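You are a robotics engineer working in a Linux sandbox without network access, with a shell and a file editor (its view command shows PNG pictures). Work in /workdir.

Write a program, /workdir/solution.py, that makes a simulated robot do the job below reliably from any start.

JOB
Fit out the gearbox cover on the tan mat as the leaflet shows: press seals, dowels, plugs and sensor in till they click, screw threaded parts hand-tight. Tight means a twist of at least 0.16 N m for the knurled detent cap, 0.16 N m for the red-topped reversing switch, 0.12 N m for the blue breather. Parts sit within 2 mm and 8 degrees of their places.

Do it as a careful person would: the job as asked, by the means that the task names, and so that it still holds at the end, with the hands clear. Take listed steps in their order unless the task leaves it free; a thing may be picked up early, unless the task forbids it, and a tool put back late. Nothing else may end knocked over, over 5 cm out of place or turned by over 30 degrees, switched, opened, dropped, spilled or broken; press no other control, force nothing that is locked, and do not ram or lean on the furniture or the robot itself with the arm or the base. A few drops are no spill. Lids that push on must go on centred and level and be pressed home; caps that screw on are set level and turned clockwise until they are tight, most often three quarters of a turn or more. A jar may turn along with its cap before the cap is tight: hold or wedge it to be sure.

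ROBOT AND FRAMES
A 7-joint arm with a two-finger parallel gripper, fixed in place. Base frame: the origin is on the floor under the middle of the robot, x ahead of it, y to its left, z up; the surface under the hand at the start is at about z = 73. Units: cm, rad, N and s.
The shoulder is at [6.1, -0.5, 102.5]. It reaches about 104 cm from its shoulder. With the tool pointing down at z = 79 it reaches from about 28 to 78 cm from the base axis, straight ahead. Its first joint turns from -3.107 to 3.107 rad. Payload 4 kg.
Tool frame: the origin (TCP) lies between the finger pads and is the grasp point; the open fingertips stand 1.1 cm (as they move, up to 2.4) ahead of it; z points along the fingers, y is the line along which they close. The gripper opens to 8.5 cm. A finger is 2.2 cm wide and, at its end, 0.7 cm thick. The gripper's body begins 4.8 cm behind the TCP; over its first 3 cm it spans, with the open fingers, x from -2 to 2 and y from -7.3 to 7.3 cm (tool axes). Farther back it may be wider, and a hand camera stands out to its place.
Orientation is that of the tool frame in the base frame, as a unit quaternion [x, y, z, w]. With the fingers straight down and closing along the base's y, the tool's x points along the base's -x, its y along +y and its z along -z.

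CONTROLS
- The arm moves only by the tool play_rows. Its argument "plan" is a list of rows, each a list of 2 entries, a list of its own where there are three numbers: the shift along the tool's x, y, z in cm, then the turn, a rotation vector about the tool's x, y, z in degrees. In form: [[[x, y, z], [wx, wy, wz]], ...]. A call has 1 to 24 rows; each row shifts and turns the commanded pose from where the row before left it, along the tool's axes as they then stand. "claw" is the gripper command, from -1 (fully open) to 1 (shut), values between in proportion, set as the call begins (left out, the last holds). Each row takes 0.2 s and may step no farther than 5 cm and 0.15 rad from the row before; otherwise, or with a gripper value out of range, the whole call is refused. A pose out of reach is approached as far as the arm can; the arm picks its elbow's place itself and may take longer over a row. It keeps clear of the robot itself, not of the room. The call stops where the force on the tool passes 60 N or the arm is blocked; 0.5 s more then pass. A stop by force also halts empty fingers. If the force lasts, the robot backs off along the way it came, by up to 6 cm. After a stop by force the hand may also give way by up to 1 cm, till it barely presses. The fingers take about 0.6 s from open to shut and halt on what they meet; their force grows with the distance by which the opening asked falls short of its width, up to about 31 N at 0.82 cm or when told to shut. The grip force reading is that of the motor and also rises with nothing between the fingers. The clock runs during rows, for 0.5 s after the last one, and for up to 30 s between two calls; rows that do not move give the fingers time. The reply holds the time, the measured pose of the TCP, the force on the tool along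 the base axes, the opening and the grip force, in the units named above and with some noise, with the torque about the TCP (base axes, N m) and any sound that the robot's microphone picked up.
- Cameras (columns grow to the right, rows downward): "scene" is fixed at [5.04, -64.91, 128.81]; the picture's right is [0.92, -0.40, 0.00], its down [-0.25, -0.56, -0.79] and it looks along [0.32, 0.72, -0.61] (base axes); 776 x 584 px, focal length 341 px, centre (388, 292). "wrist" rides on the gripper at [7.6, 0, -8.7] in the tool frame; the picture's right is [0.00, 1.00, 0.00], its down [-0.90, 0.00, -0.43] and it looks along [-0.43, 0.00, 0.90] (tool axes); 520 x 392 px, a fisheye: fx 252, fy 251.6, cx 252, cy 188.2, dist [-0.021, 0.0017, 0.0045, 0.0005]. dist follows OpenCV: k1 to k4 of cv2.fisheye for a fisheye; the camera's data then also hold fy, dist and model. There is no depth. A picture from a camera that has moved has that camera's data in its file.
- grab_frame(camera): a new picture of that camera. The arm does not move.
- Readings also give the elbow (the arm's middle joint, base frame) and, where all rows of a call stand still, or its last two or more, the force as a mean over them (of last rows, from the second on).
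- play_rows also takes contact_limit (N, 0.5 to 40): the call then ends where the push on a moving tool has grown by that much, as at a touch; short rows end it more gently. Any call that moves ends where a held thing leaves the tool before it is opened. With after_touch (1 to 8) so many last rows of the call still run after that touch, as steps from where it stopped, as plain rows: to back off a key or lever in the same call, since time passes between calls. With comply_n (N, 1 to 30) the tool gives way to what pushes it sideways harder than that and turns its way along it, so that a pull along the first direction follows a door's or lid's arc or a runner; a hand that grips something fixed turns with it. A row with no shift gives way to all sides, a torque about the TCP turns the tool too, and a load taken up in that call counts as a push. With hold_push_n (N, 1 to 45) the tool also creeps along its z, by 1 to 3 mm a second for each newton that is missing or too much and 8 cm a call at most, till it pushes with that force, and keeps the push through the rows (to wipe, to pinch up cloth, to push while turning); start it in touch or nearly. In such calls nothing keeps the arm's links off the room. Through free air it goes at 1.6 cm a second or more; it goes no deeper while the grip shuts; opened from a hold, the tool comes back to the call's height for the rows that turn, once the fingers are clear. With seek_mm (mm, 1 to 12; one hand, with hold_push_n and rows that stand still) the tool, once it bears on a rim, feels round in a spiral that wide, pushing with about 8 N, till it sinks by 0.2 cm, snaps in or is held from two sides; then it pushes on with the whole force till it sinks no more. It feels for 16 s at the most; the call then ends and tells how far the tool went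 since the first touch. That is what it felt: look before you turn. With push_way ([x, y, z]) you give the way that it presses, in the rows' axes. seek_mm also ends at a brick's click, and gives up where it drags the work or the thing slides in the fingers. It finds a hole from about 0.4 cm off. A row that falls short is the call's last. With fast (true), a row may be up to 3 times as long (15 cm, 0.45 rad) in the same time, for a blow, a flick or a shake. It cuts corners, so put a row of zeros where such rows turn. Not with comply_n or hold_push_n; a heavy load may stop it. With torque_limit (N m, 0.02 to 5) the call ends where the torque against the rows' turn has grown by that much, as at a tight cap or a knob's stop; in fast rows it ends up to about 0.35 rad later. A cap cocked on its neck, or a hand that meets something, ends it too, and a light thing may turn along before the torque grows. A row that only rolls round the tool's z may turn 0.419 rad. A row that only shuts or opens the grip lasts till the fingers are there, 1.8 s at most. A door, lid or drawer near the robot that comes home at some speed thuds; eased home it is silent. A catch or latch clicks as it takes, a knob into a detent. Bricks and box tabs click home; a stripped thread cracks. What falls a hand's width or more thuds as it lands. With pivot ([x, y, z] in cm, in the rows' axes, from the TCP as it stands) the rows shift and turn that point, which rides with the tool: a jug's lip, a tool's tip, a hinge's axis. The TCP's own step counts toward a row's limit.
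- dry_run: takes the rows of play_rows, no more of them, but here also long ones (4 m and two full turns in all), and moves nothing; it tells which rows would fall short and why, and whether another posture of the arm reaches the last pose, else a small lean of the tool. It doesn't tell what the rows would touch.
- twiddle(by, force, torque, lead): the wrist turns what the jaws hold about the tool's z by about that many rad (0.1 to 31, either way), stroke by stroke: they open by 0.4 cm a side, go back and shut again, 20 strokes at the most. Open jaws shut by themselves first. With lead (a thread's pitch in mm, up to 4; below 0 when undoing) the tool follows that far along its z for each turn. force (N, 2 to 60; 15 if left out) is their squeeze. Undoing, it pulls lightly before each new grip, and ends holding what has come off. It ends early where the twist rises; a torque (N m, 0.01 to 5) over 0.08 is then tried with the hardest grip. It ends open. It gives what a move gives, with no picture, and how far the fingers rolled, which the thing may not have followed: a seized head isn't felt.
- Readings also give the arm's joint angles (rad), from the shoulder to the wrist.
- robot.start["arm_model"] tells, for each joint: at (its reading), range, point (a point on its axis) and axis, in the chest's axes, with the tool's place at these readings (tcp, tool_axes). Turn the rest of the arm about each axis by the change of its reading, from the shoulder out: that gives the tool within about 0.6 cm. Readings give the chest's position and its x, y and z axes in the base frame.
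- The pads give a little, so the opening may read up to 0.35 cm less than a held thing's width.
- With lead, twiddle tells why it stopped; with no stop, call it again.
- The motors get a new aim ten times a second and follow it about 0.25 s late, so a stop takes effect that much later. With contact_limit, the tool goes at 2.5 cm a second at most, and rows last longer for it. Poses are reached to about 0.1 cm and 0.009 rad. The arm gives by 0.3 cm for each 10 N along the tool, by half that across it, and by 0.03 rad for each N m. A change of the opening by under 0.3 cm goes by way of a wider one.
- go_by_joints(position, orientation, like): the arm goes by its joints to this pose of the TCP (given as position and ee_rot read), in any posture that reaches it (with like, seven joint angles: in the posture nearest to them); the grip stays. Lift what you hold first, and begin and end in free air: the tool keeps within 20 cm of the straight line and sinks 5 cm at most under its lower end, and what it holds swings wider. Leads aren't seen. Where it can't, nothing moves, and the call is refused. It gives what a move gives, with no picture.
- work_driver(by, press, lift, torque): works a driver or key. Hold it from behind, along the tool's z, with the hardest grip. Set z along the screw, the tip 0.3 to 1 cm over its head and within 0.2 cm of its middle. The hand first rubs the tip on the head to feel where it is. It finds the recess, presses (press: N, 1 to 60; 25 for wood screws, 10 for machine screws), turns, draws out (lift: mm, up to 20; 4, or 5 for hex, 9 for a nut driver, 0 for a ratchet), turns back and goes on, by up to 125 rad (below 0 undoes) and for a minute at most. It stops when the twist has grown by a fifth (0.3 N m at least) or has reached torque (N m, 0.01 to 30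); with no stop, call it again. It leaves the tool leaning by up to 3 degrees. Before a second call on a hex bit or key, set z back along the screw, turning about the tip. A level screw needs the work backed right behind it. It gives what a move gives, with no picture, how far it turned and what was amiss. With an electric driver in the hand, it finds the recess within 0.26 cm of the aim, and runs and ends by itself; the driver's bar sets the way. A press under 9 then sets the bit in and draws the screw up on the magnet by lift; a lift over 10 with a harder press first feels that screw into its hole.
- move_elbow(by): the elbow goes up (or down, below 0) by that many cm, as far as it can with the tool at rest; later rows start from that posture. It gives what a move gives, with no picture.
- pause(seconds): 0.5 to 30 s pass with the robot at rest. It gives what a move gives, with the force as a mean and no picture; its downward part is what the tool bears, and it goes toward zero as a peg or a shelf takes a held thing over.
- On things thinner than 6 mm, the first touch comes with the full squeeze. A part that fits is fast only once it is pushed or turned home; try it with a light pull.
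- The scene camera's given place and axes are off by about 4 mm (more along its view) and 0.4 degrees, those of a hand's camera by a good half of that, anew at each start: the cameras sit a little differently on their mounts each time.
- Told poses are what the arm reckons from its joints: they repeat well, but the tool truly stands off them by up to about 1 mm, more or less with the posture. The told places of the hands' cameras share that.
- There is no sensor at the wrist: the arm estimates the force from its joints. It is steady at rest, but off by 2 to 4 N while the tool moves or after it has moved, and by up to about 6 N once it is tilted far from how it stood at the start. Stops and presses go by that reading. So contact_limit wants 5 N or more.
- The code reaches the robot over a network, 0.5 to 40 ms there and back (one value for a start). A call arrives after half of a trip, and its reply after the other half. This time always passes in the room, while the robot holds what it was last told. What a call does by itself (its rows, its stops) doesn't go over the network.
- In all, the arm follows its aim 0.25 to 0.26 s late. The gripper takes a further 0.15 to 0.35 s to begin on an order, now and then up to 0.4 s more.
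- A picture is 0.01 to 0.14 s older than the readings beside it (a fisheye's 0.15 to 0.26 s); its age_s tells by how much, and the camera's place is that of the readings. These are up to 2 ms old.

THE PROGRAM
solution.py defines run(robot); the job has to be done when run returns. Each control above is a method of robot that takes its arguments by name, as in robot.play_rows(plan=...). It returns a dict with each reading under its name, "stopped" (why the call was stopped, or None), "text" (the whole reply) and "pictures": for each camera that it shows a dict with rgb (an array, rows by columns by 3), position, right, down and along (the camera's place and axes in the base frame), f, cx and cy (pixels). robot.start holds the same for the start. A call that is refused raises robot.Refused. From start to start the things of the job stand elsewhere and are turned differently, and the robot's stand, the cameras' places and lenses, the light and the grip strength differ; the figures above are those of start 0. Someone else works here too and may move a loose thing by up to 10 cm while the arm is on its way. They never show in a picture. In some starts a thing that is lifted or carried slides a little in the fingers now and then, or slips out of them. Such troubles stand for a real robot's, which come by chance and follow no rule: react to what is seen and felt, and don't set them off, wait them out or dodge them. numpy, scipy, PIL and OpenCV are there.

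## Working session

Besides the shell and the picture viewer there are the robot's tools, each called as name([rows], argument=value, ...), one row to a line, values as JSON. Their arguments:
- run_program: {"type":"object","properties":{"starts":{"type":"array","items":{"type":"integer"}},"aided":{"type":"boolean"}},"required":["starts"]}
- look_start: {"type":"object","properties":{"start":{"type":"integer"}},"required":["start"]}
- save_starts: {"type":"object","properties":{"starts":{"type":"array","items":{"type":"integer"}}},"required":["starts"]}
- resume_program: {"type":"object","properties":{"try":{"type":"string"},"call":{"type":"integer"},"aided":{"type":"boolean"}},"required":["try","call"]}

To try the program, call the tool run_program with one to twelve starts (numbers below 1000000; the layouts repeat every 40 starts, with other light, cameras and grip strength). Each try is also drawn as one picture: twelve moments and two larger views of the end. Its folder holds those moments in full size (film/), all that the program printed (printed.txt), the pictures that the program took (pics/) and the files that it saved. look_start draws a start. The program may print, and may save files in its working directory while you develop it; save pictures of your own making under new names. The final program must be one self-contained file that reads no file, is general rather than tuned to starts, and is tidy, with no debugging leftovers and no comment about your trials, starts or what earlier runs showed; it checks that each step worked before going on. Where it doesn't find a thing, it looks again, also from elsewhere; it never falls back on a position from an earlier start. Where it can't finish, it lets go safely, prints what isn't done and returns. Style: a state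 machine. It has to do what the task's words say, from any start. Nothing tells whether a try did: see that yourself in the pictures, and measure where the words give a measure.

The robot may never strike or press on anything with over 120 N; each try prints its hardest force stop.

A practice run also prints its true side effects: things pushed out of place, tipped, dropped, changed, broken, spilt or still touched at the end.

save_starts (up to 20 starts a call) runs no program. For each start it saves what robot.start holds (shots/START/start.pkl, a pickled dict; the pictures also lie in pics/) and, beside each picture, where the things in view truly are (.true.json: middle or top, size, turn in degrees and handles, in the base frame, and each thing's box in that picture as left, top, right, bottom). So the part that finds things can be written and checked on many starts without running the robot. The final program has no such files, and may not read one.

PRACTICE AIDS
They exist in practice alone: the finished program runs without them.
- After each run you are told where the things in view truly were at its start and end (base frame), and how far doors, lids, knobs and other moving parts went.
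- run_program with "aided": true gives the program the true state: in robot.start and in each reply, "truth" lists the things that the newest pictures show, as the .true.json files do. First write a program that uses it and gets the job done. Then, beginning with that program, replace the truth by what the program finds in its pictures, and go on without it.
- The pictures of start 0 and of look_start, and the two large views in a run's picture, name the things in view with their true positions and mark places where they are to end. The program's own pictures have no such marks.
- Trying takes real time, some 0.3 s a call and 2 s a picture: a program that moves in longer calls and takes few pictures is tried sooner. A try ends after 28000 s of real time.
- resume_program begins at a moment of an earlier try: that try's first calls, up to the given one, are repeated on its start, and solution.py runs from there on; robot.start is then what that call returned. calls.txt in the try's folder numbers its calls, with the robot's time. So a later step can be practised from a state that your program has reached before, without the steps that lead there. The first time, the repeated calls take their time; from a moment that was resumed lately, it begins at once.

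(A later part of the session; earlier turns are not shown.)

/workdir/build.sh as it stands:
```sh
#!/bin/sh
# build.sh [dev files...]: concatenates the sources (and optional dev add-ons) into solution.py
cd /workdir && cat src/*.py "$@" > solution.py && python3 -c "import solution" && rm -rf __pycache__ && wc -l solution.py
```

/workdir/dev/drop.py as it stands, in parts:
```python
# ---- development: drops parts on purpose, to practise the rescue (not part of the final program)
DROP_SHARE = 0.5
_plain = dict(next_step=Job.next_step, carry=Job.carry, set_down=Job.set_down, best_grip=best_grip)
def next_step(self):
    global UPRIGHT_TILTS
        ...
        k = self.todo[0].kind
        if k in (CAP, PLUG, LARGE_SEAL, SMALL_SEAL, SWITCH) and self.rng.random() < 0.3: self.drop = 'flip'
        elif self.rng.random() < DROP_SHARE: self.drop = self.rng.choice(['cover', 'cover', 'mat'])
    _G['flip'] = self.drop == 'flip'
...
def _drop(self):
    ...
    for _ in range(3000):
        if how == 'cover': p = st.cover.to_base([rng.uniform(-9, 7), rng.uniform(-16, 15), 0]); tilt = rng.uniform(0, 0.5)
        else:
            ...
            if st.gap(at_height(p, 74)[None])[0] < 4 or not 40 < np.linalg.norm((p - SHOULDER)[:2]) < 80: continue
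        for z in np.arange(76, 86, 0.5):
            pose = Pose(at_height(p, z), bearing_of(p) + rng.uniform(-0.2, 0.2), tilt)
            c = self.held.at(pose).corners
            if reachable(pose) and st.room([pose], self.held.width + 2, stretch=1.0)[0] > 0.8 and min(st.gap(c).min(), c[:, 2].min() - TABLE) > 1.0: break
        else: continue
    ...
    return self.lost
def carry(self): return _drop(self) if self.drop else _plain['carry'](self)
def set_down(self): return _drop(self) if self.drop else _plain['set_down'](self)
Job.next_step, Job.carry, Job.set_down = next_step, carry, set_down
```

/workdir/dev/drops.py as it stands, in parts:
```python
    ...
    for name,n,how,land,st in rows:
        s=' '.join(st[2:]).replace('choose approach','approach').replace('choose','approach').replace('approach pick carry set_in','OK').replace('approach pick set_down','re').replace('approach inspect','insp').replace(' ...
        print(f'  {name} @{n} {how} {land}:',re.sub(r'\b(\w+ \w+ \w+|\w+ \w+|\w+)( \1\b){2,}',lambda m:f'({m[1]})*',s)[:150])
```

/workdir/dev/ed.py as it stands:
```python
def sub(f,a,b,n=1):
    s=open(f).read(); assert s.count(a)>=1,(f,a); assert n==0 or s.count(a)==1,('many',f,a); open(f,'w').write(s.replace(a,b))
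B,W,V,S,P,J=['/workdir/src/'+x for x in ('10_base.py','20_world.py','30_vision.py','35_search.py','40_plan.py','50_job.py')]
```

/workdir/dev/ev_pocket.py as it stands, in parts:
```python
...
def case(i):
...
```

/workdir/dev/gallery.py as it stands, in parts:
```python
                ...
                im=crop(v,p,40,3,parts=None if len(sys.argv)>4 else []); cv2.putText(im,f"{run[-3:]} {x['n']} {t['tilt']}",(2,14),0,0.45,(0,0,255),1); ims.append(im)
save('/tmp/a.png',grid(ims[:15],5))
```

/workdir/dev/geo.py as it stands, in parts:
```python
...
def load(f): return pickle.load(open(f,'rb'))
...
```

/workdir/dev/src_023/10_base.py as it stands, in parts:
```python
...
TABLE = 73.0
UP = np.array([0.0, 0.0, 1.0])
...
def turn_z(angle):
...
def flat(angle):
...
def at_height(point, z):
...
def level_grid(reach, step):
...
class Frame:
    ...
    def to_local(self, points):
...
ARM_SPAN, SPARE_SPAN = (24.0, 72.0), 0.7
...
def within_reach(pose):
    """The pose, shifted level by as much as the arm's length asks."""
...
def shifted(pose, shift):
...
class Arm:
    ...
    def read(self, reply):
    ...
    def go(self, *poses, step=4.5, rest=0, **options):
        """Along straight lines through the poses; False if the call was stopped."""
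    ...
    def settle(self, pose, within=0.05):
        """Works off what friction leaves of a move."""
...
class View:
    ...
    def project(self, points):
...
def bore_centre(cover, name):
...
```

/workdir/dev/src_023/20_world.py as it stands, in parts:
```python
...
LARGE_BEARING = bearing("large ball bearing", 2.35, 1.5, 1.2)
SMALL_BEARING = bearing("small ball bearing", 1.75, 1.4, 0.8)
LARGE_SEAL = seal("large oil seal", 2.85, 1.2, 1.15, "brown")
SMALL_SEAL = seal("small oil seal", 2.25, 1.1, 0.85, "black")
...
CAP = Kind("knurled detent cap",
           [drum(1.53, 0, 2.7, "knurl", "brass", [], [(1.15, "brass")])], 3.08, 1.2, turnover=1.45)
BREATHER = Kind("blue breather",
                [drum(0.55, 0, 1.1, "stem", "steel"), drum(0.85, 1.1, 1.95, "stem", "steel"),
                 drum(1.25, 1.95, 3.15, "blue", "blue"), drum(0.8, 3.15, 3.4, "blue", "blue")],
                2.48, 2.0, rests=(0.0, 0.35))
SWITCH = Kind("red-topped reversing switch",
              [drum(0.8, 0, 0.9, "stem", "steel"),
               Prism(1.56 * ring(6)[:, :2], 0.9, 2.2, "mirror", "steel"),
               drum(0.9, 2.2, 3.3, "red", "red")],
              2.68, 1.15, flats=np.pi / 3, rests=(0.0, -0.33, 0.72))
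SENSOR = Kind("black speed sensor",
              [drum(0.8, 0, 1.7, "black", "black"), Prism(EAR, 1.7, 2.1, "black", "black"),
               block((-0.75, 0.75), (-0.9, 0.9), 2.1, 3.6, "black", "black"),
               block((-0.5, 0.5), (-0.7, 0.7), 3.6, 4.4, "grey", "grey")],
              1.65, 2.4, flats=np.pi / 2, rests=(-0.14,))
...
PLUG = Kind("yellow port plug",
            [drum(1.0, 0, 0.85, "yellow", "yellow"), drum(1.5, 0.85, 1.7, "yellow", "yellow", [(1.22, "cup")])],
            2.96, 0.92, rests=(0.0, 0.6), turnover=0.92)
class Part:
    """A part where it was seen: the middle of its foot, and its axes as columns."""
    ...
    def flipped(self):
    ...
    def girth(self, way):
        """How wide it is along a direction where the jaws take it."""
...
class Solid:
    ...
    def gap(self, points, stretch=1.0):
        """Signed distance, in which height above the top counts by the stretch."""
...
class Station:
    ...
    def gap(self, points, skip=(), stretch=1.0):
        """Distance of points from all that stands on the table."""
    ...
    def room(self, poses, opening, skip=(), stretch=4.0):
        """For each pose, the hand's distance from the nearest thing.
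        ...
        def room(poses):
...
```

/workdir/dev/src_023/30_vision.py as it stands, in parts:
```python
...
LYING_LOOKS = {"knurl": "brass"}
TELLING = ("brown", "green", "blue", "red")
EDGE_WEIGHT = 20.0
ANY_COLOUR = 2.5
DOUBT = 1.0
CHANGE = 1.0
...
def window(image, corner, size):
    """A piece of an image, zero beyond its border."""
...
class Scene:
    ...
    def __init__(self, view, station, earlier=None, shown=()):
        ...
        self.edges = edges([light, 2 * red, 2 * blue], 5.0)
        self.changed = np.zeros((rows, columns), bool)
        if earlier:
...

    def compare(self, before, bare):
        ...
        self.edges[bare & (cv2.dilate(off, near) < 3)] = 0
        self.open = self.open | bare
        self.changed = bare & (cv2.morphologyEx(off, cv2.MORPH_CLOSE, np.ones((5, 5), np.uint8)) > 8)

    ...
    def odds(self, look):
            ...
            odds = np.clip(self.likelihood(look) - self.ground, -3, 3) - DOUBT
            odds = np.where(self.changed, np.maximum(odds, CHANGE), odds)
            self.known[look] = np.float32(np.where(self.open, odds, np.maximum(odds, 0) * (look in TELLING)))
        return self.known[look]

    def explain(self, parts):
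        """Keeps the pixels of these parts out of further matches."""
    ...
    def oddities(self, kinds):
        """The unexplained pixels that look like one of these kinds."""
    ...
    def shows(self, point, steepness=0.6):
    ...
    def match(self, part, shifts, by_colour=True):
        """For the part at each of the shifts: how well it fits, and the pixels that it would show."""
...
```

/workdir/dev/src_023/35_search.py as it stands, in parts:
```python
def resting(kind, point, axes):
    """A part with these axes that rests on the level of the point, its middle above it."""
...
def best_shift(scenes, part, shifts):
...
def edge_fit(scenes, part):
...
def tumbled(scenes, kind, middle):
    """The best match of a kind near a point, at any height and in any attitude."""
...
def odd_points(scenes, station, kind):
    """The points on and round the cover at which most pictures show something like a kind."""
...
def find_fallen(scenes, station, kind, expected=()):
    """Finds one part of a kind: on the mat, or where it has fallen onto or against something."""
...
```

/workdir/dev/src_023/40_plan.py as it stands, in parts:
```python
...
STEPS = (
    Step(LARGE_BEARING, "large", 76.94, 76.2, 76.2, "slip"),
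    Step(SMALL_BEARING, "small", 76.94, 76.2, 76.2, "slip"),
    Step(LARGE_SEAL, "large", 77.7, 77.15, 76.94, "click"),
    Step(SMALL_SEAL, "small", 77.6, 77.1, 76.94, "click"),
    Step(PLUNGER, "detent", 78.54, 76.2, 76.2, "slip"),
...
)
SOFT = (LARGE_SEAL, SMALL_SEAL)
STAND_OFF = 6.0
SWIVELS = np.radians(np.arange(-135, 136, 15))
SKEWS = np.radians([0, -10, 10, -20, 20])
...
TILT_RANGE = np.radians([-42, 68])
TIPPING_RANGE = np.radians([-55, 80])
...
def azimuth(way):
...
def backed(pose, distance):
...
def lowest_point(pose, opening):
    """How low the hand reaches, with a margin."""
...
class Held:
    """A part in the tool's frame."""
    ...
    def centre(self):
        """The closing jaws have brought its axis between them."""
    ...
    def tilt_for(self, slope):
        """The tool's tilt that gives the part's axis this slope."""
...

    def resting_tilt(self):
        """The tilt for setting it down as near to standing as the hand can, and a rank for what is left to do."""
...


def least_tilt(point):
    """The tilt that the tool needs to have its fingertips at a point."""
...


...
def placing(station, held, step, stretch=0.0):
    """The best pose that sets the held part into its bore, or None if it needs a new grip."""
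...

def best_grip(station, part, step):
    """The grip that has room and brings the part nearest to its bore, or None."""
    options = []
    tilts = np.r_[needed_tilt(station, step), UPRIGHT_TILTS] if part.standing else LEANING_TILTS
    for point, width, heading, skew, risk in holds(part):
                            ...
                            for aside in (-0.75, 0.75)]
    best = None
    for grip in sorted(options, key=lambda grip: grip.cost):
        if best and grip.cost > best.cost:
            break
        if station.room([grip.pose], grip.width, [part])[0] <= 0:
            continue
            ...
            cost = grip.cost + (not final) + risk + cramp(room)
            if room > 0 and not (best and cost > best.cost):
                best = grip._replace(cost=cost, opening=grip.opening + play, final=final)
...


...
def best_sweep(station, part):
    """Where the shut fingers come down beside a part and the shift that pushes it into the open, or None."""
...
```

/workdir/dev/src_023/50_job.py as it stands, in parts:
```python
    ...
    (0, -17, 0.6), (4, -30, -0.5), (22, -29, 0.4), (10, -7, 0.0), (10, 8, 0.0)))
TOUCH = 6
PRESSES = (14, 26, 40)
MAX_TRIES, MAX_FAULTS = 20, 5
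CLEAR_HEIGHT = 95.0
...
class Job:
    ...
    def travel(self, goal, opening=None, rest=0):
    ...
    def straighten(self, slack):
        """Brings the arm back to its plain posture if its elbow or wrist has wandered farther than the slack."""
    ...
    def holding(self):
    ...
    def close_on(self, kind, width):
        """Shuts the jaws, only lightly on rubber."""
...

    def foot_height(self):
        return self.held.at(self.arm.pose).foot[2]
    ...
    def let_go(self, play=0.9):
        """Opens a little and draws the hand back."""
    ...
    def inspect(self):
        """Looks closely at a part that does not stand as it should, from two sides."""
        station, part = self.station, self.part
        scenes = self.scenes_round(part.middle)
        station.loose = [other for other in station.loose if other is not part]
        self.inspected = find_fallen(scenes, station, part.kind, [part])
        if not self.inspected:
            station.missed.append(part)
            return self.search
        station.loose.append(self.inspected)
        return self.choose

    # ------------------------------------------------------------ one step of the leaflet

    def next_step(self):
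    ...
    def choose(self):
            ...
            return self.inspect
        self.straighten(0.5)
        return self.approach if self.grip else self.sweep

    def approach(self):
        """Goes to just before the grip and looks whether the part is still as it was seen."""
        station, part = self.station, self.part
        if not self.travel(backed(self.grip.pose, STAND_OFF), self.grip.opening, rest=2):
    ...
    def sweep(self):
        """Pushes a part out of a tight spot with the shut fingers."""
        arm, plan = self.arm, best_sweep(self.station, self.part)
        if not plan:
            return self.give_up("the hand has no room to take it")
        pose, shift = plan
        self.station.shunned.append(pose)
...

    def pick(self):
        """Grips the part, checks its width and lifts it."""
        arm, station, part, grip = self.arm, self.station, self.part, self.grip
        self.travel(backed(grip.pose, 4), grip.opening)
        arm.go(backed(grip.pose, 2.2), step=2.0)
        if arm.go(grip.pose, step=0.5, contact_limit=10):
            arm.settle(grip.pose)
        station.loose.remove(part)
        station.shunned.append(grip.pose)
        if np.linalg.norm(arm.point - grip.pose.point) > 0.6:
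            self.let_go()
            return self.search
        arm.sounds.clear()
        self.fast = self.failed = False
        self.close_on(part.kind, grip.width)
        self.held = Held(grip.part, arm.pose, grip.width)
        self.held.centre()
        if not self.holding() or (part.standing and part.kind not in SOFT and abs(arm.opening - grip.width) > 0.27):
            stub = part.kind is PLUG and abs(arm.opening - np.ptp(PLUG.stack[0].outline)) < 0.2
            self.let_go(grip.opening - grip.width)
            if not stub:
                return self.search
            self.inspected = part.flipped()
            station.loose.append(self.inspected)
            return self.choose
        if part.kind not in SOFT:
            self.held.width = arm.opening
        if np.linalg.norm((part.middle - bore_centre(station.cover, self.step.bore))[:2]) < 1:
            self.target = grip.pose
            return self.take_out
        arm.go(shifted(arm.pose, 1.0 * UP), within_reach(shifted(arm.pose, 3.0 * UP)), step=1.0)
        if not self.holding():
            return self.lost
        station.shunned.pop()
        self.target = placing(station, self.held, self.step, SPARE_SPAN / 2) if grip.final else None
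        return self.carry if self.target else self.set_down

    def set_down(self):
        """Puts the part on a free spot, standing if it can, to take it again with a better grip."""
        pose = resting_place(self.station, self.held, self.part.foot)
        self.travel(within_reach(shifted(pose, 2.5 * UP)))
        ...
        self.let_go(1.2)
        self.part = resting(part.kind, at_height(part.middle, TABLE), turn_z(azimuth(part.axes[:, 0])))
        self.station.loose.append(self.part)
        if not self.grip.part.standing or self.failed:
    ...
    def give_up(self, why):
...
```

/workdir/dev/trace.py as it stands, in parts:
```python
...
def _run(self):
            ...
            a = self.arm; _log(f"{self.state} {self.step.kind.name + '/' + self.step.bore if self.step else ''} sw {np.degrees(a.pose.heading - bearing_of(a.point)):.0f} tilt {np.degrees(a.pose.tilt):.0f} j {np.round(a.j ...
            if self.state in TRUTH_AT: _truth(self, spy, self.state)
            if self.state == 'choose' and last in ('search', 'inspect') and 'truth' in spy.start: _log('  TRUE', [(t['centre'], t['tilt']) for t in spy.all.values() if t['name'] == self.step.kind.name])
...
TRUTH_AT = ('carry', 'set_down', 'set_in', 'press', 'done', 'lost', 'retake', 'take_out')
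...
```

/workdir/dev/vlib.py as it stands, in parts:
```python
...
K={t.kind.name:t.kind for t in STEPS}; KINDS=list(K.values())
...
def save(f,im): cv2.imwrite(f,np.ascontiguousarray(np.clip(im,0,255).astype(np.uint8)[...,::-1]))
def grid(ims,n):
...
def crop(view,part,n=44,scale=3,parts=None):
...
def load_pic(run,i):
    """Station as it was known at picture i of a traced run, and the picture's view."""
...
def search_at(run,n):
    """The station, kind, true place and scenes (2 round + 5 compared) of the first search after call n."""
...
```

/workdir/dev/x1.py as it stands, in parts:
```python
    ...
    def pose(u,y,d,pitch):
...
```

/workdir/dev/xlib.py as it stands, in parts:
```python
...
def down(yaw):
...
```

```bash
cd /workdir; export OMP_NUM_THREADS=1; cat > /tmp/e.py <<'E'
exec(open('/workdir/dev/ed.py').read())
s=open(P).read()
a=s.index("    def resting_tilt(self):"); b=s.index("def least_tilt(")
s=s[:a]+'''    def nearest_tilt(self, slopes, limits):
        """The tilt within the limits that brings its axis nearest to one of the slopes, and the angle left."""
        tilts = [(np.clip(wanted, *limits), wanted) for wanted in map(self.tilt_for, slopes)]
        tilt, wanted = min(tilts, key=lambda pair: 10 * abs(pair[0] - pair[1]) + abs(pair[0]))
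        return tilt, abs(wanted - tilt)

    def resting_tilt(self):
        """The tilt for setting it down, and a rank for what is left to do.

        Where the hand can't stand it up, a flat part is tipped to fall that way and a tall one is laid down.
        """
        kind = self.kind
        if not self.crosswise:
            return self.tilt, 2.5
        ends = (np.pi / 2, -np.pi / 2) if kind.reversible else (np.pi / 2,)
        tilt, left = self.nearest_tilt(ends, TILT_RANGE)
        if left > 0.3 and kind not in FLAT:
            tilt, left = self.nearest_tilt((kind.rests[0], np.pi - kind.rests[0]), TILT_RANGE)
            return tilt, 1.8 + 2 * left
        if left > 0.5:
            tilt, left = self.nearest_tilt(ends, TIPPING_RANGE)
        falls_back = kind in SOFT and left > 1.15
        return tilt, 0.5 * (left > 0) + left + falls_back


'''+s[b:]
open(P,'w').write(s)
sub(P,"SOFT = (LARGE_SEAL, SMALL_SEAL)\n","SOFT = (LARGE_SEAL, SMALL_SEAL)\nFLAT = SOFT + (LARGE_BEARING, SMALL_BEARING, PLUG)\n")
sub(P,'''def best_grip(station, part, step):
    """The grip that has room and brings the part nearest to its bore, or None."""
    options = []
''','''def best_grip(station, part, step, tight=False):
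    """The grip that has room and brings the part nearest to its bore, or None.

    In a tight spot the fingers may take it higher up, and brush what stands round it.
    """
    options, least = [], -0.25 * tight
''')
sub(P,'''    best = None
    for grip in sorted(''','''    if tight:
        options += [grip._replace(cost=grip.cost + 2, pose=shifted(grip.pose, 0.55 * UP), final=False)
                    for grip in options]
    best = None
    for grip in sorted(''')
sub(P,"grip.width, [part])[0] <= 0:","grip.width, [part])[0] <= least:")
sub(P,"if room > 0 and not (best and","if room > least and not (best and")

sub(J,'''    def foot_height(self):''','''    def at_its_bore(self, part):
        return np.linalg.norm((part.middle - bore_centre(self.station.cover, self.step.bore))[:2]) < 1

    def foot_height(self):''')
sub(J,'''        """Looks closely at a part that does not stand as it should, from two sides."""
''','''        """Looks closely at a part that does not stand as it should, from two sides.

        The ends of a lying cap look alike, so that it is taken to point as it did.
        """
''')
sub(J,'''            return self.search
        station.loose.append(self.inspected)
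        return self.choose
''','''            return self.search
        if part.kind is CAP and self.inspected.axes[:2, 2] @ part.axes[:2, 2] < -0.5:
            self.inspected = self.inspected.flipped()
        station.loose.append(self.inspected)
        return self.choose
''')
sub(J,'''        self.straighten(0.5)
        return self.approach if self.grip else self.sweep
''','''        self.straighten(0.5)
        if not self.grip and self.released and self.at_its_bore(part):
            self.station.loose.remove(part)
            return self.press
        return self.approach if self.grip else self.sweep
''')
sub(J,'''        """Pushes a part out of a tight spot with the shut fingers."""
        arm, plan = self.arm, best_sweep(self.station, self.part)
        if not plan:
            return self.give_up("the hand has no room to take it")
''','''        """Pushes a part out of a tight spot with the shut fingers, or else tries a tight grip."""
        arm, plan = self.arm, best_sweep(self.station, self.part)
        if not plan:
            self.grip = best_grip(self.station, self.part, self.step, tight=True)
            return self.pick if self.grip else self.give_up("the hand has no room to take it")
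''')
s=open(J).read()
a=s.index("    def pick(self):"); b=s.index("    def set_down(self):")
s=s[:a]+'''    def pick(self):
        """Brings the fingers round the part."""
        arm, grip = self.arm, self.grip
        self.travel(backed(grip.pose, 4), grip.opening)
        arm.go(backed(grip.pose, 2.2), step=2.0)
        if arm.go(grip.pose, step=0.5, contact_limit=10):
            arm.settle(grip.pose)
        self.station.loose.remove(self.part)
        self.station.shunned.append(grip.pose)
        if np.linalg.norm(arm.point - grip.pose.point) < 0.6:
            return self.grasp
        self.let_go()
        return self.search

    def grasp(self):
        """Shuts the jaws and checks the width, which also shows a part held by its corners or on its head."""
        arm, part, grip, kind = self.arm, self.part, self.grip, self.part.kind
        arm.sounds.clear()
        self.fast = self.failed = False
        self.close_on(kind, grip.width)
        if kind.flats and abs(arm.opening - grip.width) > WIDTH_PLAY:
            grip = self.grip = grip._replace(part=part, width=part.girth(arm.axes[:, 1]), final=False)
        self.held = Held(grip.part, arm.pose, grip.width)
        self.held.centre()
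        if self.holding() and (kind in SOFT or not part.standing or abs(arm.opening - grip.width) <= WIDTH_PLAY):
            self.held.width = grip.width if kind in SOFT else arm.opening
            return self.lift
        by_stub = kind is PLUG and abs(arm.opening - np.ptp(PLUG.stack[0].outline)) < 0.2
        self.let_go(grip.opening - grip.width)
        if not by_stub:
            return self.search
        self.inspected = part.flipped()
        self.station.loose.append(self.inspected)
        return self.choose

    def lift(self):
        """Lifts the part and tells whether it can go to its bore as it is held."""
        arm, station = self.arm, self.station
        if self.at_its_bore(self.part):
            self.target = self.grip.pose
            return self.take_out
        arm.go(shifted(arm.pose, 1.0 * UP), within_reach(shifted(arm.pose, 3.0 * UP)), step=1.0)
        if not self.holding():
            return self.lost
        station.shunned.pop()
        self.target = placing(station, self.held, self.step, SPARE_SPAN / 2) if self.grip.final else None
        return self.carry if self.target else self.set_down

'''+s[b:]
open(J,'w').write(s)
sub(J,"TOUCH = 6\n","TOUCH = 6\nWIDTH_PLAY = 0.27\n")
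sub(J,'''        self.part = resting(part.kind, at_height(part.middle, TABLE), turn_z(azimuth(part.axes[:, 0])))
''','''        axes = turn_z(azimuth(part.axes[:, 0])) if upright else part.axes
        self.part = resting(part.kind, at_height(part.middle, TABLE), axes)
''')
sub('/workdir/dev/trace.py',"            if self.state in TRUTH_AT","            if self.state in TRUTH_AT")
E
python /tmp/e.py; grep -n "replace" dev/sum.py | cut -c1-260; cat > /tmp/b.py <<'E'
src=open('/workdir/dev/ev_pocket.py').read().split("def one")[0]; exec(src)
def real(c):
    run,i,name,bore,foot,axes=c; st,v=load_pic(run,i); p=Part(K[name],foot,axes)
    st.loose=[q for q in st.loose if np.linalg.norm(q.middle-p.middle)>2.5]+[p]
    return st,p,[s for s in STEPS if s.bore==bore and s.kind is p.kind][0]
def one(c):
    st,part,step=case(c) if isinstance(c,int) else real(c); t=time.time()
    g=best_grip(st,part,step,True)
    return c if isinstance(c,int) else c[:3], g and (round(g.cost,1),round(g.width,1),round(g.opening,1),round(np.degrees(g.pose.tilt)),round(float(st.room([g.pose],g.opening,[part])[0]),2),round(lowest_point(g.pose,g.width)+.17-part.middle[2],2)),round(time.time()-t)
cases=[0, 45, 80, 97, 98, 131, 148]+[c for c in pickle.load(open('/tmp/noroom.pkl','rb'))][1:]
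del cases[9],cases[11]
with Pool(2) as P:
    for o in P.imap(one,cases): print(*o)
E
time python /tmp/b.py
```

```text
23:        s=' '.join(st).replace(' work_on','').replace('choose approach','approach').replace('choose','approach').replace('finish report','finish').replace('approach pick carry set_in','OK').replace('approach pick set_down','re')
0 (np.float64(17.1), np.float64(1.4), np.float64(2.1), -5, -0.04, np.float64(0.02)) 5
45 (np.float64(14.3), np.float64(1.4), np.float64(2.1), -10, -0.06, np.float64(-0.53)) 6
80 (np.float64(15.5), np.float64(3.0), np.float64(3.7), 15, -0.14, np.float64(-0.85)) 2
97 (np.float64(15.4), np.float64(1.4), np.float64(3.7), -5, -0.01, np.float64(-0.53)) 5
98 (np.float64(12.6), np.float64(3.0), np.float64(5.3), -15, 0.58, np.float64(0.3)) 2
131 (np.float64(13.7), np.float64(1.4), np.float64(2.9), 50, 0.16, np.float64(0.02)) 8
148 (np.float64(19.8), np.float64(1.4), np.float64(2.5), -5, -0.21, np.float64(-0.53)) 6
('020_start161', 173, 'hollow dowel') (np.float64(5.8), np.float64(1.4), np.float64(3.3), -40, 0.69, np.float64(-0.53)) 2
('020_start163', 223, 'hollow dowel') (np.float64(10.4), np.float64(1.4), np.float64(2.1), -40, 0.31, np.float64(-0.0)) 6
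('020_start163', 255, 'yellow port plug') (np.float64(18.0), np.float64(3.0), np.float64(4.1), 40, -0.19, np.float64(-0.95)) 4
('020_start167', 198, 'hollow dowel') (np.float64(11.7), np.float64(1.4), np.float64(3.3), -40, 0.35, np.float64(-0.03)) 5
('023_start253', 18, 'large ball bearing') (np.float64(7.2), np.float64(4.7), np.float64(6.2), 0, 1.11, np.float64(0.29)) 3
real	0m27.358s
user	0m51.816s
sys	0m0.500s
```

```bash
cd /workdir; export OMP_NUM_THREADS=1; sed -i "s/s=' '.join(st).replace(' work_on','')/s=' '.join(st).replace(' work_on','').replace(' grasp lift','')/" dev/sum.py; sed -i "s/s=' '.join(st\[2:\])/s=' '.join(st[2:]).replace(' work_on','').replace(' grasp lift','')/" dev/drops.py; cat dev/ev_fallen.py | head -40; . dev/show.sh; odd 020_start172 336 420 200 | head; odd 020_start177 466 560 220 | head -12;  odd 020_start160 567 640 220 | head -12
```

```text
exec(open('/workdir/dev/vlib.py').read())
import re
for run in sorted(glob.glob('/workdir/runs/018_*')):
    n=0
    for l in open(run+'/log.txt'):
        m=re.match(r'   (\d+) ',l)
        if m: n=int(m[1])
        if 'DROP' in l:
            st,k,t,sc=search_at(run.split('/')[-1],n); t0=time.time()
            f=find_fallen(sc,st,k); s=f'{run[-3:]} {n} {k.name[-14:]:14} '
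            if t:
                c=np.array(t['centre']); s+=f"z{c[2]} tilt {t['tilt']:3} "
                if f: s+=f"err {np.round(f.middle-c,1)} tilt {np.degrees(np.arccos(f.axes[2,2])):.0f} q {f.score/max(1,f.shown):.2f} mat {f.on_mat}"
                else: s+='NOT FOUND'
            else: s+='unseen '+(f'PHANTOM {f.middle.round(1)} {f.score:.0f} {f.shown:.0f}' if f else '')
            print(s,f'{time.time()-t0:.0f}s',flush=True)
340:  TRUTH lost [58.4, 1.4, 76.8] yaw 111.0 tilt 97 z [75.7, 77.9] hand off [2.35 0.33 5.24]
388:   []
390:  part [49.17 -9.63 73.  ] axis [0. 0. 1.] q 2.32 grip cost 0.00 w 2.48 open 4.0 tilt 0
401:  TRUTH lost [41.8, -13.7, 74.7] yaw 60.0 tilt 180 z [73.0, 76.4] hand off [-6.96  0.55 -0.15]
419:   [(blue breathe, [41.7, -13.7, 74.7], [0.0, 0.0, -1.0], 2988, 1781)]
419:  TRUE [([41.8, -13.7, 74.7], 180)]
470:  TRUTH lost [74.4, 22.3, 74.3] yaw 168.0 tilt 0 z [73.0, 75.7] hand off [-1.33  0.6   8.02]
496:   []
496:  TRUE [([74.4, 22.3, 74.3], 0)]
500:  missing [knurled detent cap] odd []
514:   []
514:  TRUE [([74.4, 22.3, 74.3], 0)]
518:  missing [knurled detent cap] odd []
544:   []
544:  TRUE [([74.4, 22.3, 74.3], 0)]
548:  missing [knurled detent cap] odd []
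572:  TRUTH lost [40.3, 35.8, 74.6] yaw -143.0 tilt 49 z [72.4, 76.9] hand off [-3.01  0.31  1.61]
591:   [(red-topped r, [40.3, 35.8, 74.7], [-0.56, -0.4, 0.73], 3922, 3792)]
591:  TRUE [([40.3, 35.8, 74.6], 49)]
595:  missing [red-topped reversing switch] odd []
610:   [(red-topped r, [40.3, 35.7, 74.7], [-0.56, -0.4, 0.73], 4027, 3687)]
610:  TRUE [([40.3, 35.8, 74.6], 49)]
614:  missing [red-topped reversing switch] odd []
639:   [(red-topped r, [40.3, 35.7, 74.7], [-0.56, -0.4, 0.73], 5995, 4912)]
639:  TRUE [([40.3, 35.8, 74.6], 49)]
```

```bash
cd /workdir; export OMP_NUM_THREADS=1; cat > dev/ev_fallen.py <<'E'
"""Re-runs the first search after each deliberate drop of the given runs; prints the misses."""
exec(open('/workdir/dev/vlib.py').read())
import re
from multiprocessing import Pool
cv2.setNumThreads(1)
def one(c):
    run,n=c
    try: st,k,t,sc=search_at(run,n)
    except Exception as e: return None
    for s in sc[2:]: pass
    f=find_fallen(sc,st,k); s=f'{run[:3]}/{run.split("start")[1]} {n} {k.name[-14:]:14} '
    if not t: return s+'unseen '+(f'PHANTOM {f.middle.round(1)} {f.score:.0f} {f.shown:.0f}' if f else '')
    c=np.array(t['centre']); s+=f"{st.cover.to_local(c).round(1)} tilt {t['tilt']:3} "
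    if not f: return s+'NOT FOUND'
    tilt=np.degrees(np.arccos(np.clip(f.axes[2,2],-1,1))); d=abs(tilt-t['tilt'])
    if k.reversible: d=min(d,abs(180-tilt-t['tilt']))
    if np.linalg.norm(f.middle-c)>(1.1 if k is SENSOR else 0.6) or d>25: return s+f"err {np.round(f.middle-c,1)} tilt {tilt:.0f} q {f.score/max(1,f.shown):.2f} mat {f.on_mat}"
    return ''
cases=[]
for run in sorted(glob.glob('/workdir/runs/'+sys.argv[1])):
    n=0
    for l in open(run+'/log.txt'):
        m=re.match(r'   (\d+) ',l)
        if m: n=int(m[1])
        if 'DROP cover' in l: cases.append((run.split('/')[-1],n))
with Pool(2) as P: R=P.map(one,cases,1)
print(len(R),'cases'); print('\n'.join(r for r in R if r))
E
time python dev/ev_fallen.py '020_*'
```

```text
44 cases
020/160 33 e ball bearing [-0.   4.7 77.4] tilt  13 err [-0.2 -0.1 -0.6] tilt 9 q 0.97 mat False
020/161 318 detent plunger [ 0.1 -7.7 76.8] tilt  97 NOT FOUND
020/165 991 llow port plug [ 2.1  1.  79. ] tilt   0 err [-0.  -0.1  0.9] tilt 169 q 2.01 mat False
020/167 419 led detent cap [-28.6  67.7   1.3] tilt 180 NOT FOUND
020/170 677 llow port plug [ 1. -5. 77.] tilt   0 err [-0.3  0.   1. ] tilt 164 q 1.77 mat False
020/172 32 e ball bearing [ 2.3  8.7 77.7] tilt   0 err [ 0.   0.3 -0.9] tilt 9 q 1.07 mat False
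020/172 336 detent plunger [-3.8 -8.7 76.8] tilt  97 NOT FOUND
020/177 1215 llow port plug [  18.3 -155.9   26.1] tilt  90 NOT FOUND
020/179 33 e ball bearing [-4.1 -7.7 77.6] tilt  19 err [-0.1 -0.3 -0.8] tilt 19 q 0.90 mat False
020/179 185 small oil seal [ 1.6  6.1 78.1] tilt  41 err [-0.1  0.1 -0.9] tilt 149 q 1.66 mat False
020/179 840 blue breather  [11.1 -7.7 74.8] tilt 119 err [ 0.3 -0.6 -0.7] tilt 70 q 1.89 mat True
real	3m34.208s
user	6m55.163s
sys	0m3.056s
```

```bash
cd /workdir; export OMP_NUM_THREADS=1; cat > /tmp/a.py <<'E'
exec(open('/workdir/dev/vlib.py').read())
ims=[]
for run,n in (('020_start161',318),('020_start172',336),('020_start172',32),('020_start170',677)):
    st,k,t,sc=search_at(run,n); c=np.array(t['centre'])
    for s in sc: s.explain(st.loose)
    pts=list(odd_points(sc,st,k)); print(run,'odd pts',[(p-c).round(1).tolist() for p in pts])
    f=tumbled(sc,k,c); print('  from truth',(f.middle-c).round(1),f.axes[:,2].round(2),round(f.score),round(f.shown))
    for dz in (-0.9,-0.6,-0.3,0,0.3):
        g=Part(k,c+dz*UP-f.axes[:,2]*k.length/2,f.axes); g=best_shift([s for s in sc if s.shows(c)],g,level_grid(0.5,0.1)); print('   ',dz,round(g.score),round(g.shown),round(edge_fit([s for s in sc if s.shows(c)],g)),end=';')
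    print()
    for s in sc[1:]:
        ims.append(crop(s.view,f,45,2,[f] if s in sc[3::2] else []))
    for s in sc[1:]:
        cc=(s.view.project(f.middle)-45).round().astype(int)
        m=np.dstack([s.changed*255.,s.oddities([k])*255,s.open*80.]).astype(np.float32)
        ims.append(cv2.resize(window(m,cc,(90,90)),None,fx=2,fy=2))
save('/tmp/a.png',cv2.resize(grid(ims,6),None,fx=.8,fy=.8))
E
python /tmp/a.py
```

```text
020_start161 odd pts [[-13.1, 6.9, -2.6], [1.1, -0.5, -0.2], [-10.2, 5.4, 2.7]]
  from truth [ 0.1  0.1 -0.2] [-0.99  0.13 -0.1 ] 368 2146
    -0.9 -9 2029 405;    -0.6 155 2081 426;    -0.3 262 2140 505;    0 142 2183 497;    0.3 -162 2218 469;
020_start172 odd pts [[0.6, -0.0, -0.2], [-9.2, 7.4, -3.1], [12.4, 12.8, -0.7]]
  from truth [-0.1 -0.1 -0.3] [ 0.99 -0.1   0.11] 1148 1931
    -0.9 899 1844 459;    -0.6 1087 1882 484;    -0.3 1055 1924 487;    0 936 1972 508;    0.3 466 2011 445;
020_start172 odd pts [[2.3, 1.4, -4.0], [-1.1, -0.6, -2.1], [-0.6, 2.4, -4.0]]
  from truth [ 0.1  0.3 -0.8] [-0.04 -0.13  0.99] 9272 8930
    -0.9 9235 8879 3009;    -0.6 8792 9079 2991;    -0.3 8369 9246 3358;    0 7236 9453 3212;    0.3 6106 9639 3121;
020_start170 odd pts [[-0.4, 0.0, 1.5], [2.0, -1.7, -3.3]]
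  from truth [-0.2 -0.   1. ] [ 0.16 -0.12 -0.98] 7674 4374
    -0.9 5364 3889 1100;    -0.6 5967 3950 1217;    -0.3 6460 4005 1321;    0 6930 4081 1474;    0.3 7217 4127 1582;
```

View /tmp/a.png

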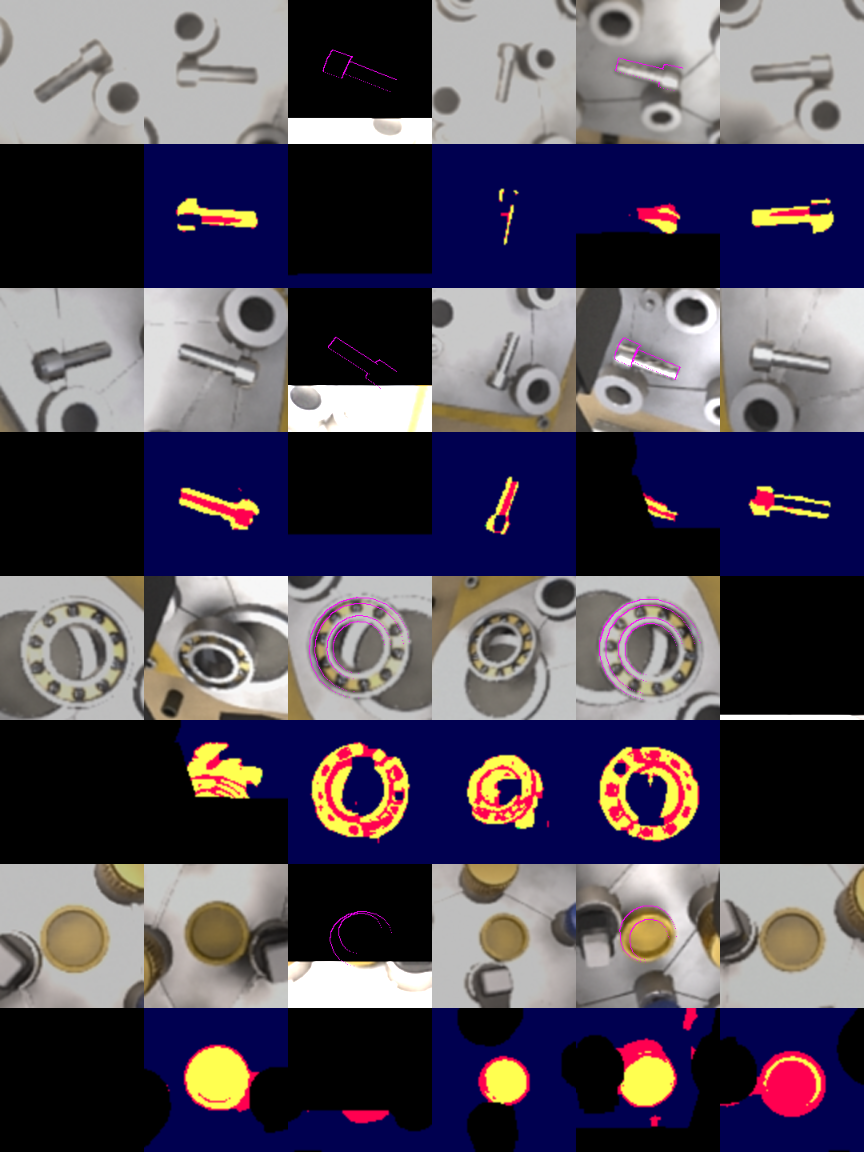

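```bash
cd /workdir; export OMP_NUM_THREADS=1; cat dev/ev_phantom.py | head -30; cat > /tmp/e.py <<'E'
exec(open('/workdir/dev/ed.py').read())
sub(V,'TELLING = ("brown", "green", "blue", "red")\n','TELLING = ("brown", "green", "blue", "red")\nLIKE_COVER = ("steel", "stem", "mirror")\n')
sub(V,"self.changed = np.zeros((rows, columns), bool)","self.changed = self.compared = np.zeros((rows, columns), bool)")
sub(V,"        self.open = self.open | bare\n","        self.open, self.compared = self.open | bare, bare\n")
sub(V,"            odds = np.where(self.changed, np.maximum(odds, CHANGE), odds)\n","            odds = np.where(self.compared & (look in LIKE_COVER), np.maximum(odds, -DOUBT), odds)\n            odds = np.where(self.changed, np.maximum(odds, CHANGE), odds)\n")
E
python /tmp/e.py; time python dev/ev_fallen.py '0[12][80]_*'
```

```text
exec(open('/workdir/dev/vlib.py').read())
for run,n in (('018_start104',727),('018_start105',904),('018_start106',862),('018_start103',547),('018_start105',294),('018_start101',613)):
    st,k,t,sc=search_at(run,n)
    st.loose+=filter(None,[find_fallen(sc,st,k)]); out=[]
    for kk in (SMALL_BEARING,SMALL_SEAL,PLUNGER,CAP,DOWEL):
        for s in sc: s.explain(st.loose)
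        fs=[tumbled(sc,kk,p) for p in odd_points(sc,st,kk)]
        out+=[f'{kk.name[-8:]} {f.score:.0f}/{f.shown:.0f}{"!" if convincing(f) else ""}@{st.cover.to_local(f.middle).round(0)}' for f in fs if f and st.can_hold(f) and f.score>0]
    print(run[-3:],n,'; '.join(out),flush=True)
76 cases
018/106 780 llow port plug [ 5.5  9.2 77.5] tilt 159 err [ 0.1 -0.4 -0.2] tilt 28 q 1.73 mat False
018/93 105 l ball bearing [-4.8 10.9 77.6] tilt  27 err [-0.1 -0.1 -0.7] tilt 6 q 1.50 mat False
018/93 726 llow port plug [-16.3 -22.5  73.8] tilt 180 err [-0.1  0.4  0. ] tilt 0 q 2.09 mat True
018/98 127 small oil seal [ -0.8 -15.2  75.3] tilt  67 err [-0. -0. -0.] tilt 115 q 2.10 mat True
018/98 865 k speed sensor [10.5  4.1 75.4] tilt 137 err [ 0.8 -0.5 -1.2] tilt 98 q 1.64 mat True
018/98 1069 llow port plug [ 0.1  8.9 78.2] tilt   0 NOT FOUND
020/161 84 l ball bearing [  5.6 -12.6  78. ] tilt   0 err [-0.1  0.3  0.6] tilt 2 q 1.38 mat False
020/165 991 llow port plug [ 2.1  1.  79. ] tilt   0 err [-0.  -0.1  0.9] tilt 169 q 2.01 mat False
020/167 419 led detent cap [-28.6  67.7   1.3] tilt 180 NOT FOUND
020/170 677 llow port plug [ 1. -5. 77.] tilt   0 err [-0.3  0.   1. ] tilt 164 q 1.77 mat False
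020/177 1215 llow port plug [  18.3 -155.9   26.1] tilt  90 NOT FOUND
020/179 185 small oil seal [ 1.6  6.1 78.1] tilt  41 err [-0.1  0.1 -0.9] tilt 149 q 1.66 mat False
020/179 840 blue breather  [11.1 -7.7 74.8] tilt 119 err [ 0.3 -0.6 -0.7] tilt 70 q 1.89 mat True
real	6m56.096s
user	13m34.716s
sys	0m5.189s
```

```bash
cd /workdir; export OMP_NUM_THREADS=1; time python dev/ev_phantom.py; ./build.sh dev/trace.py dev/drop.py; python -c "import ast;ast.parse(open('solution.py').read())"
```

```text
104 727 
105 904  plunger 57/350@[ -7. -22.  75.];  plunger 47/364@[ -6. -22.  75.]
106 862  plunger 275/2155@[-4. -3. 83.];  plunger 303/496@[ 3.  0. 79.]
103 547  bearing 95/251@[-6. 18. 78.];  bearing 13/-2@[10.  4. 79.];  plunger 280/181@[-7. 18. 77.];  plunger 7/-1@[10.  4. 78.]
105 294  plunger 436/385!@[-12.   9.  75.];  plunger 238/240!@[-14.  -3.  75.]
101 613  bearing 1294/1857@[  4. -10.  77.];  plunger 2499/1362!@[  4. -10.  77.];  plunger 28/425@[ -7. -22.  75.]
2090 solution.py
real	1m49.749s
user	1m48.875s
sys	0m0.792s
```

```bash
cd /workdir; python - <<'E'
exec(open('/workdir/dev/ed.py').read())
D='/workdir/dev/drop.py'
sub(D,"if k in (CAP, PLUG, LARGE_SEAL, SMALL_SEAL, SWITCH) and self.rng.random() < 0.3: self.drop = 'flip'","if self.rng.random() < {CAP: 0.5, BREATHER: 0.4, SWITCH: 0.25, SMALL_SEAL: 0.3, LARGE_SEAL: 0.15, PLUG: 0.08}.get(k, 0): self.drop = 'flip'")
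sub(D,"self.rng.choice(['cover', 'cover', 'mat'])","self.rng.choice(['cover', 'bore', 'bore'])")
sub(D,"DROP_SHARE = 0.5","DROP_SHARE = 0.45")
sub(D,"""        if how == 'cover': p =""","""        if how == 'bore': p = at_height(bore_centre(st.cover, self.step.bore), 0) + rng.uniform(0.2, 1.8) * flat(rng.uniform(0, 7)); tilt = self.held.tilt_for(np.pi / 2) + rng.uniform(0, 0.25)
        elif how == 'cover': p =""")
sub(D,"min(st.gap(c).min(), c[:, 2].min() - TABLE) > 1.0","min(st.gap(c).min(), c[:, 2].min() - TABLE) > (1.8 if how == 'bore' else 1.0)")
sub(D,"for z in np.arange(76, 86, 0.5)","for z in np.arange(76, 88, 0.5)")
sub(D,"def set_down(self): return _drop(self) if self.drop else","def set_down(self): return _drop(self) if self.drop and self.drop != 'bore' else")
sub(D,"def carry(self): return _drop(self) if self.drop else _plain['carry'](self)","def carry(self):\n    self.offers, self.released = 0, (self.target, self.held)\n    return _drop(self) if self.drop else _plain['carry'](self)")
E
./build.sh dev/trace.py dev/drop.py
```

```text
2093 solution.py
```

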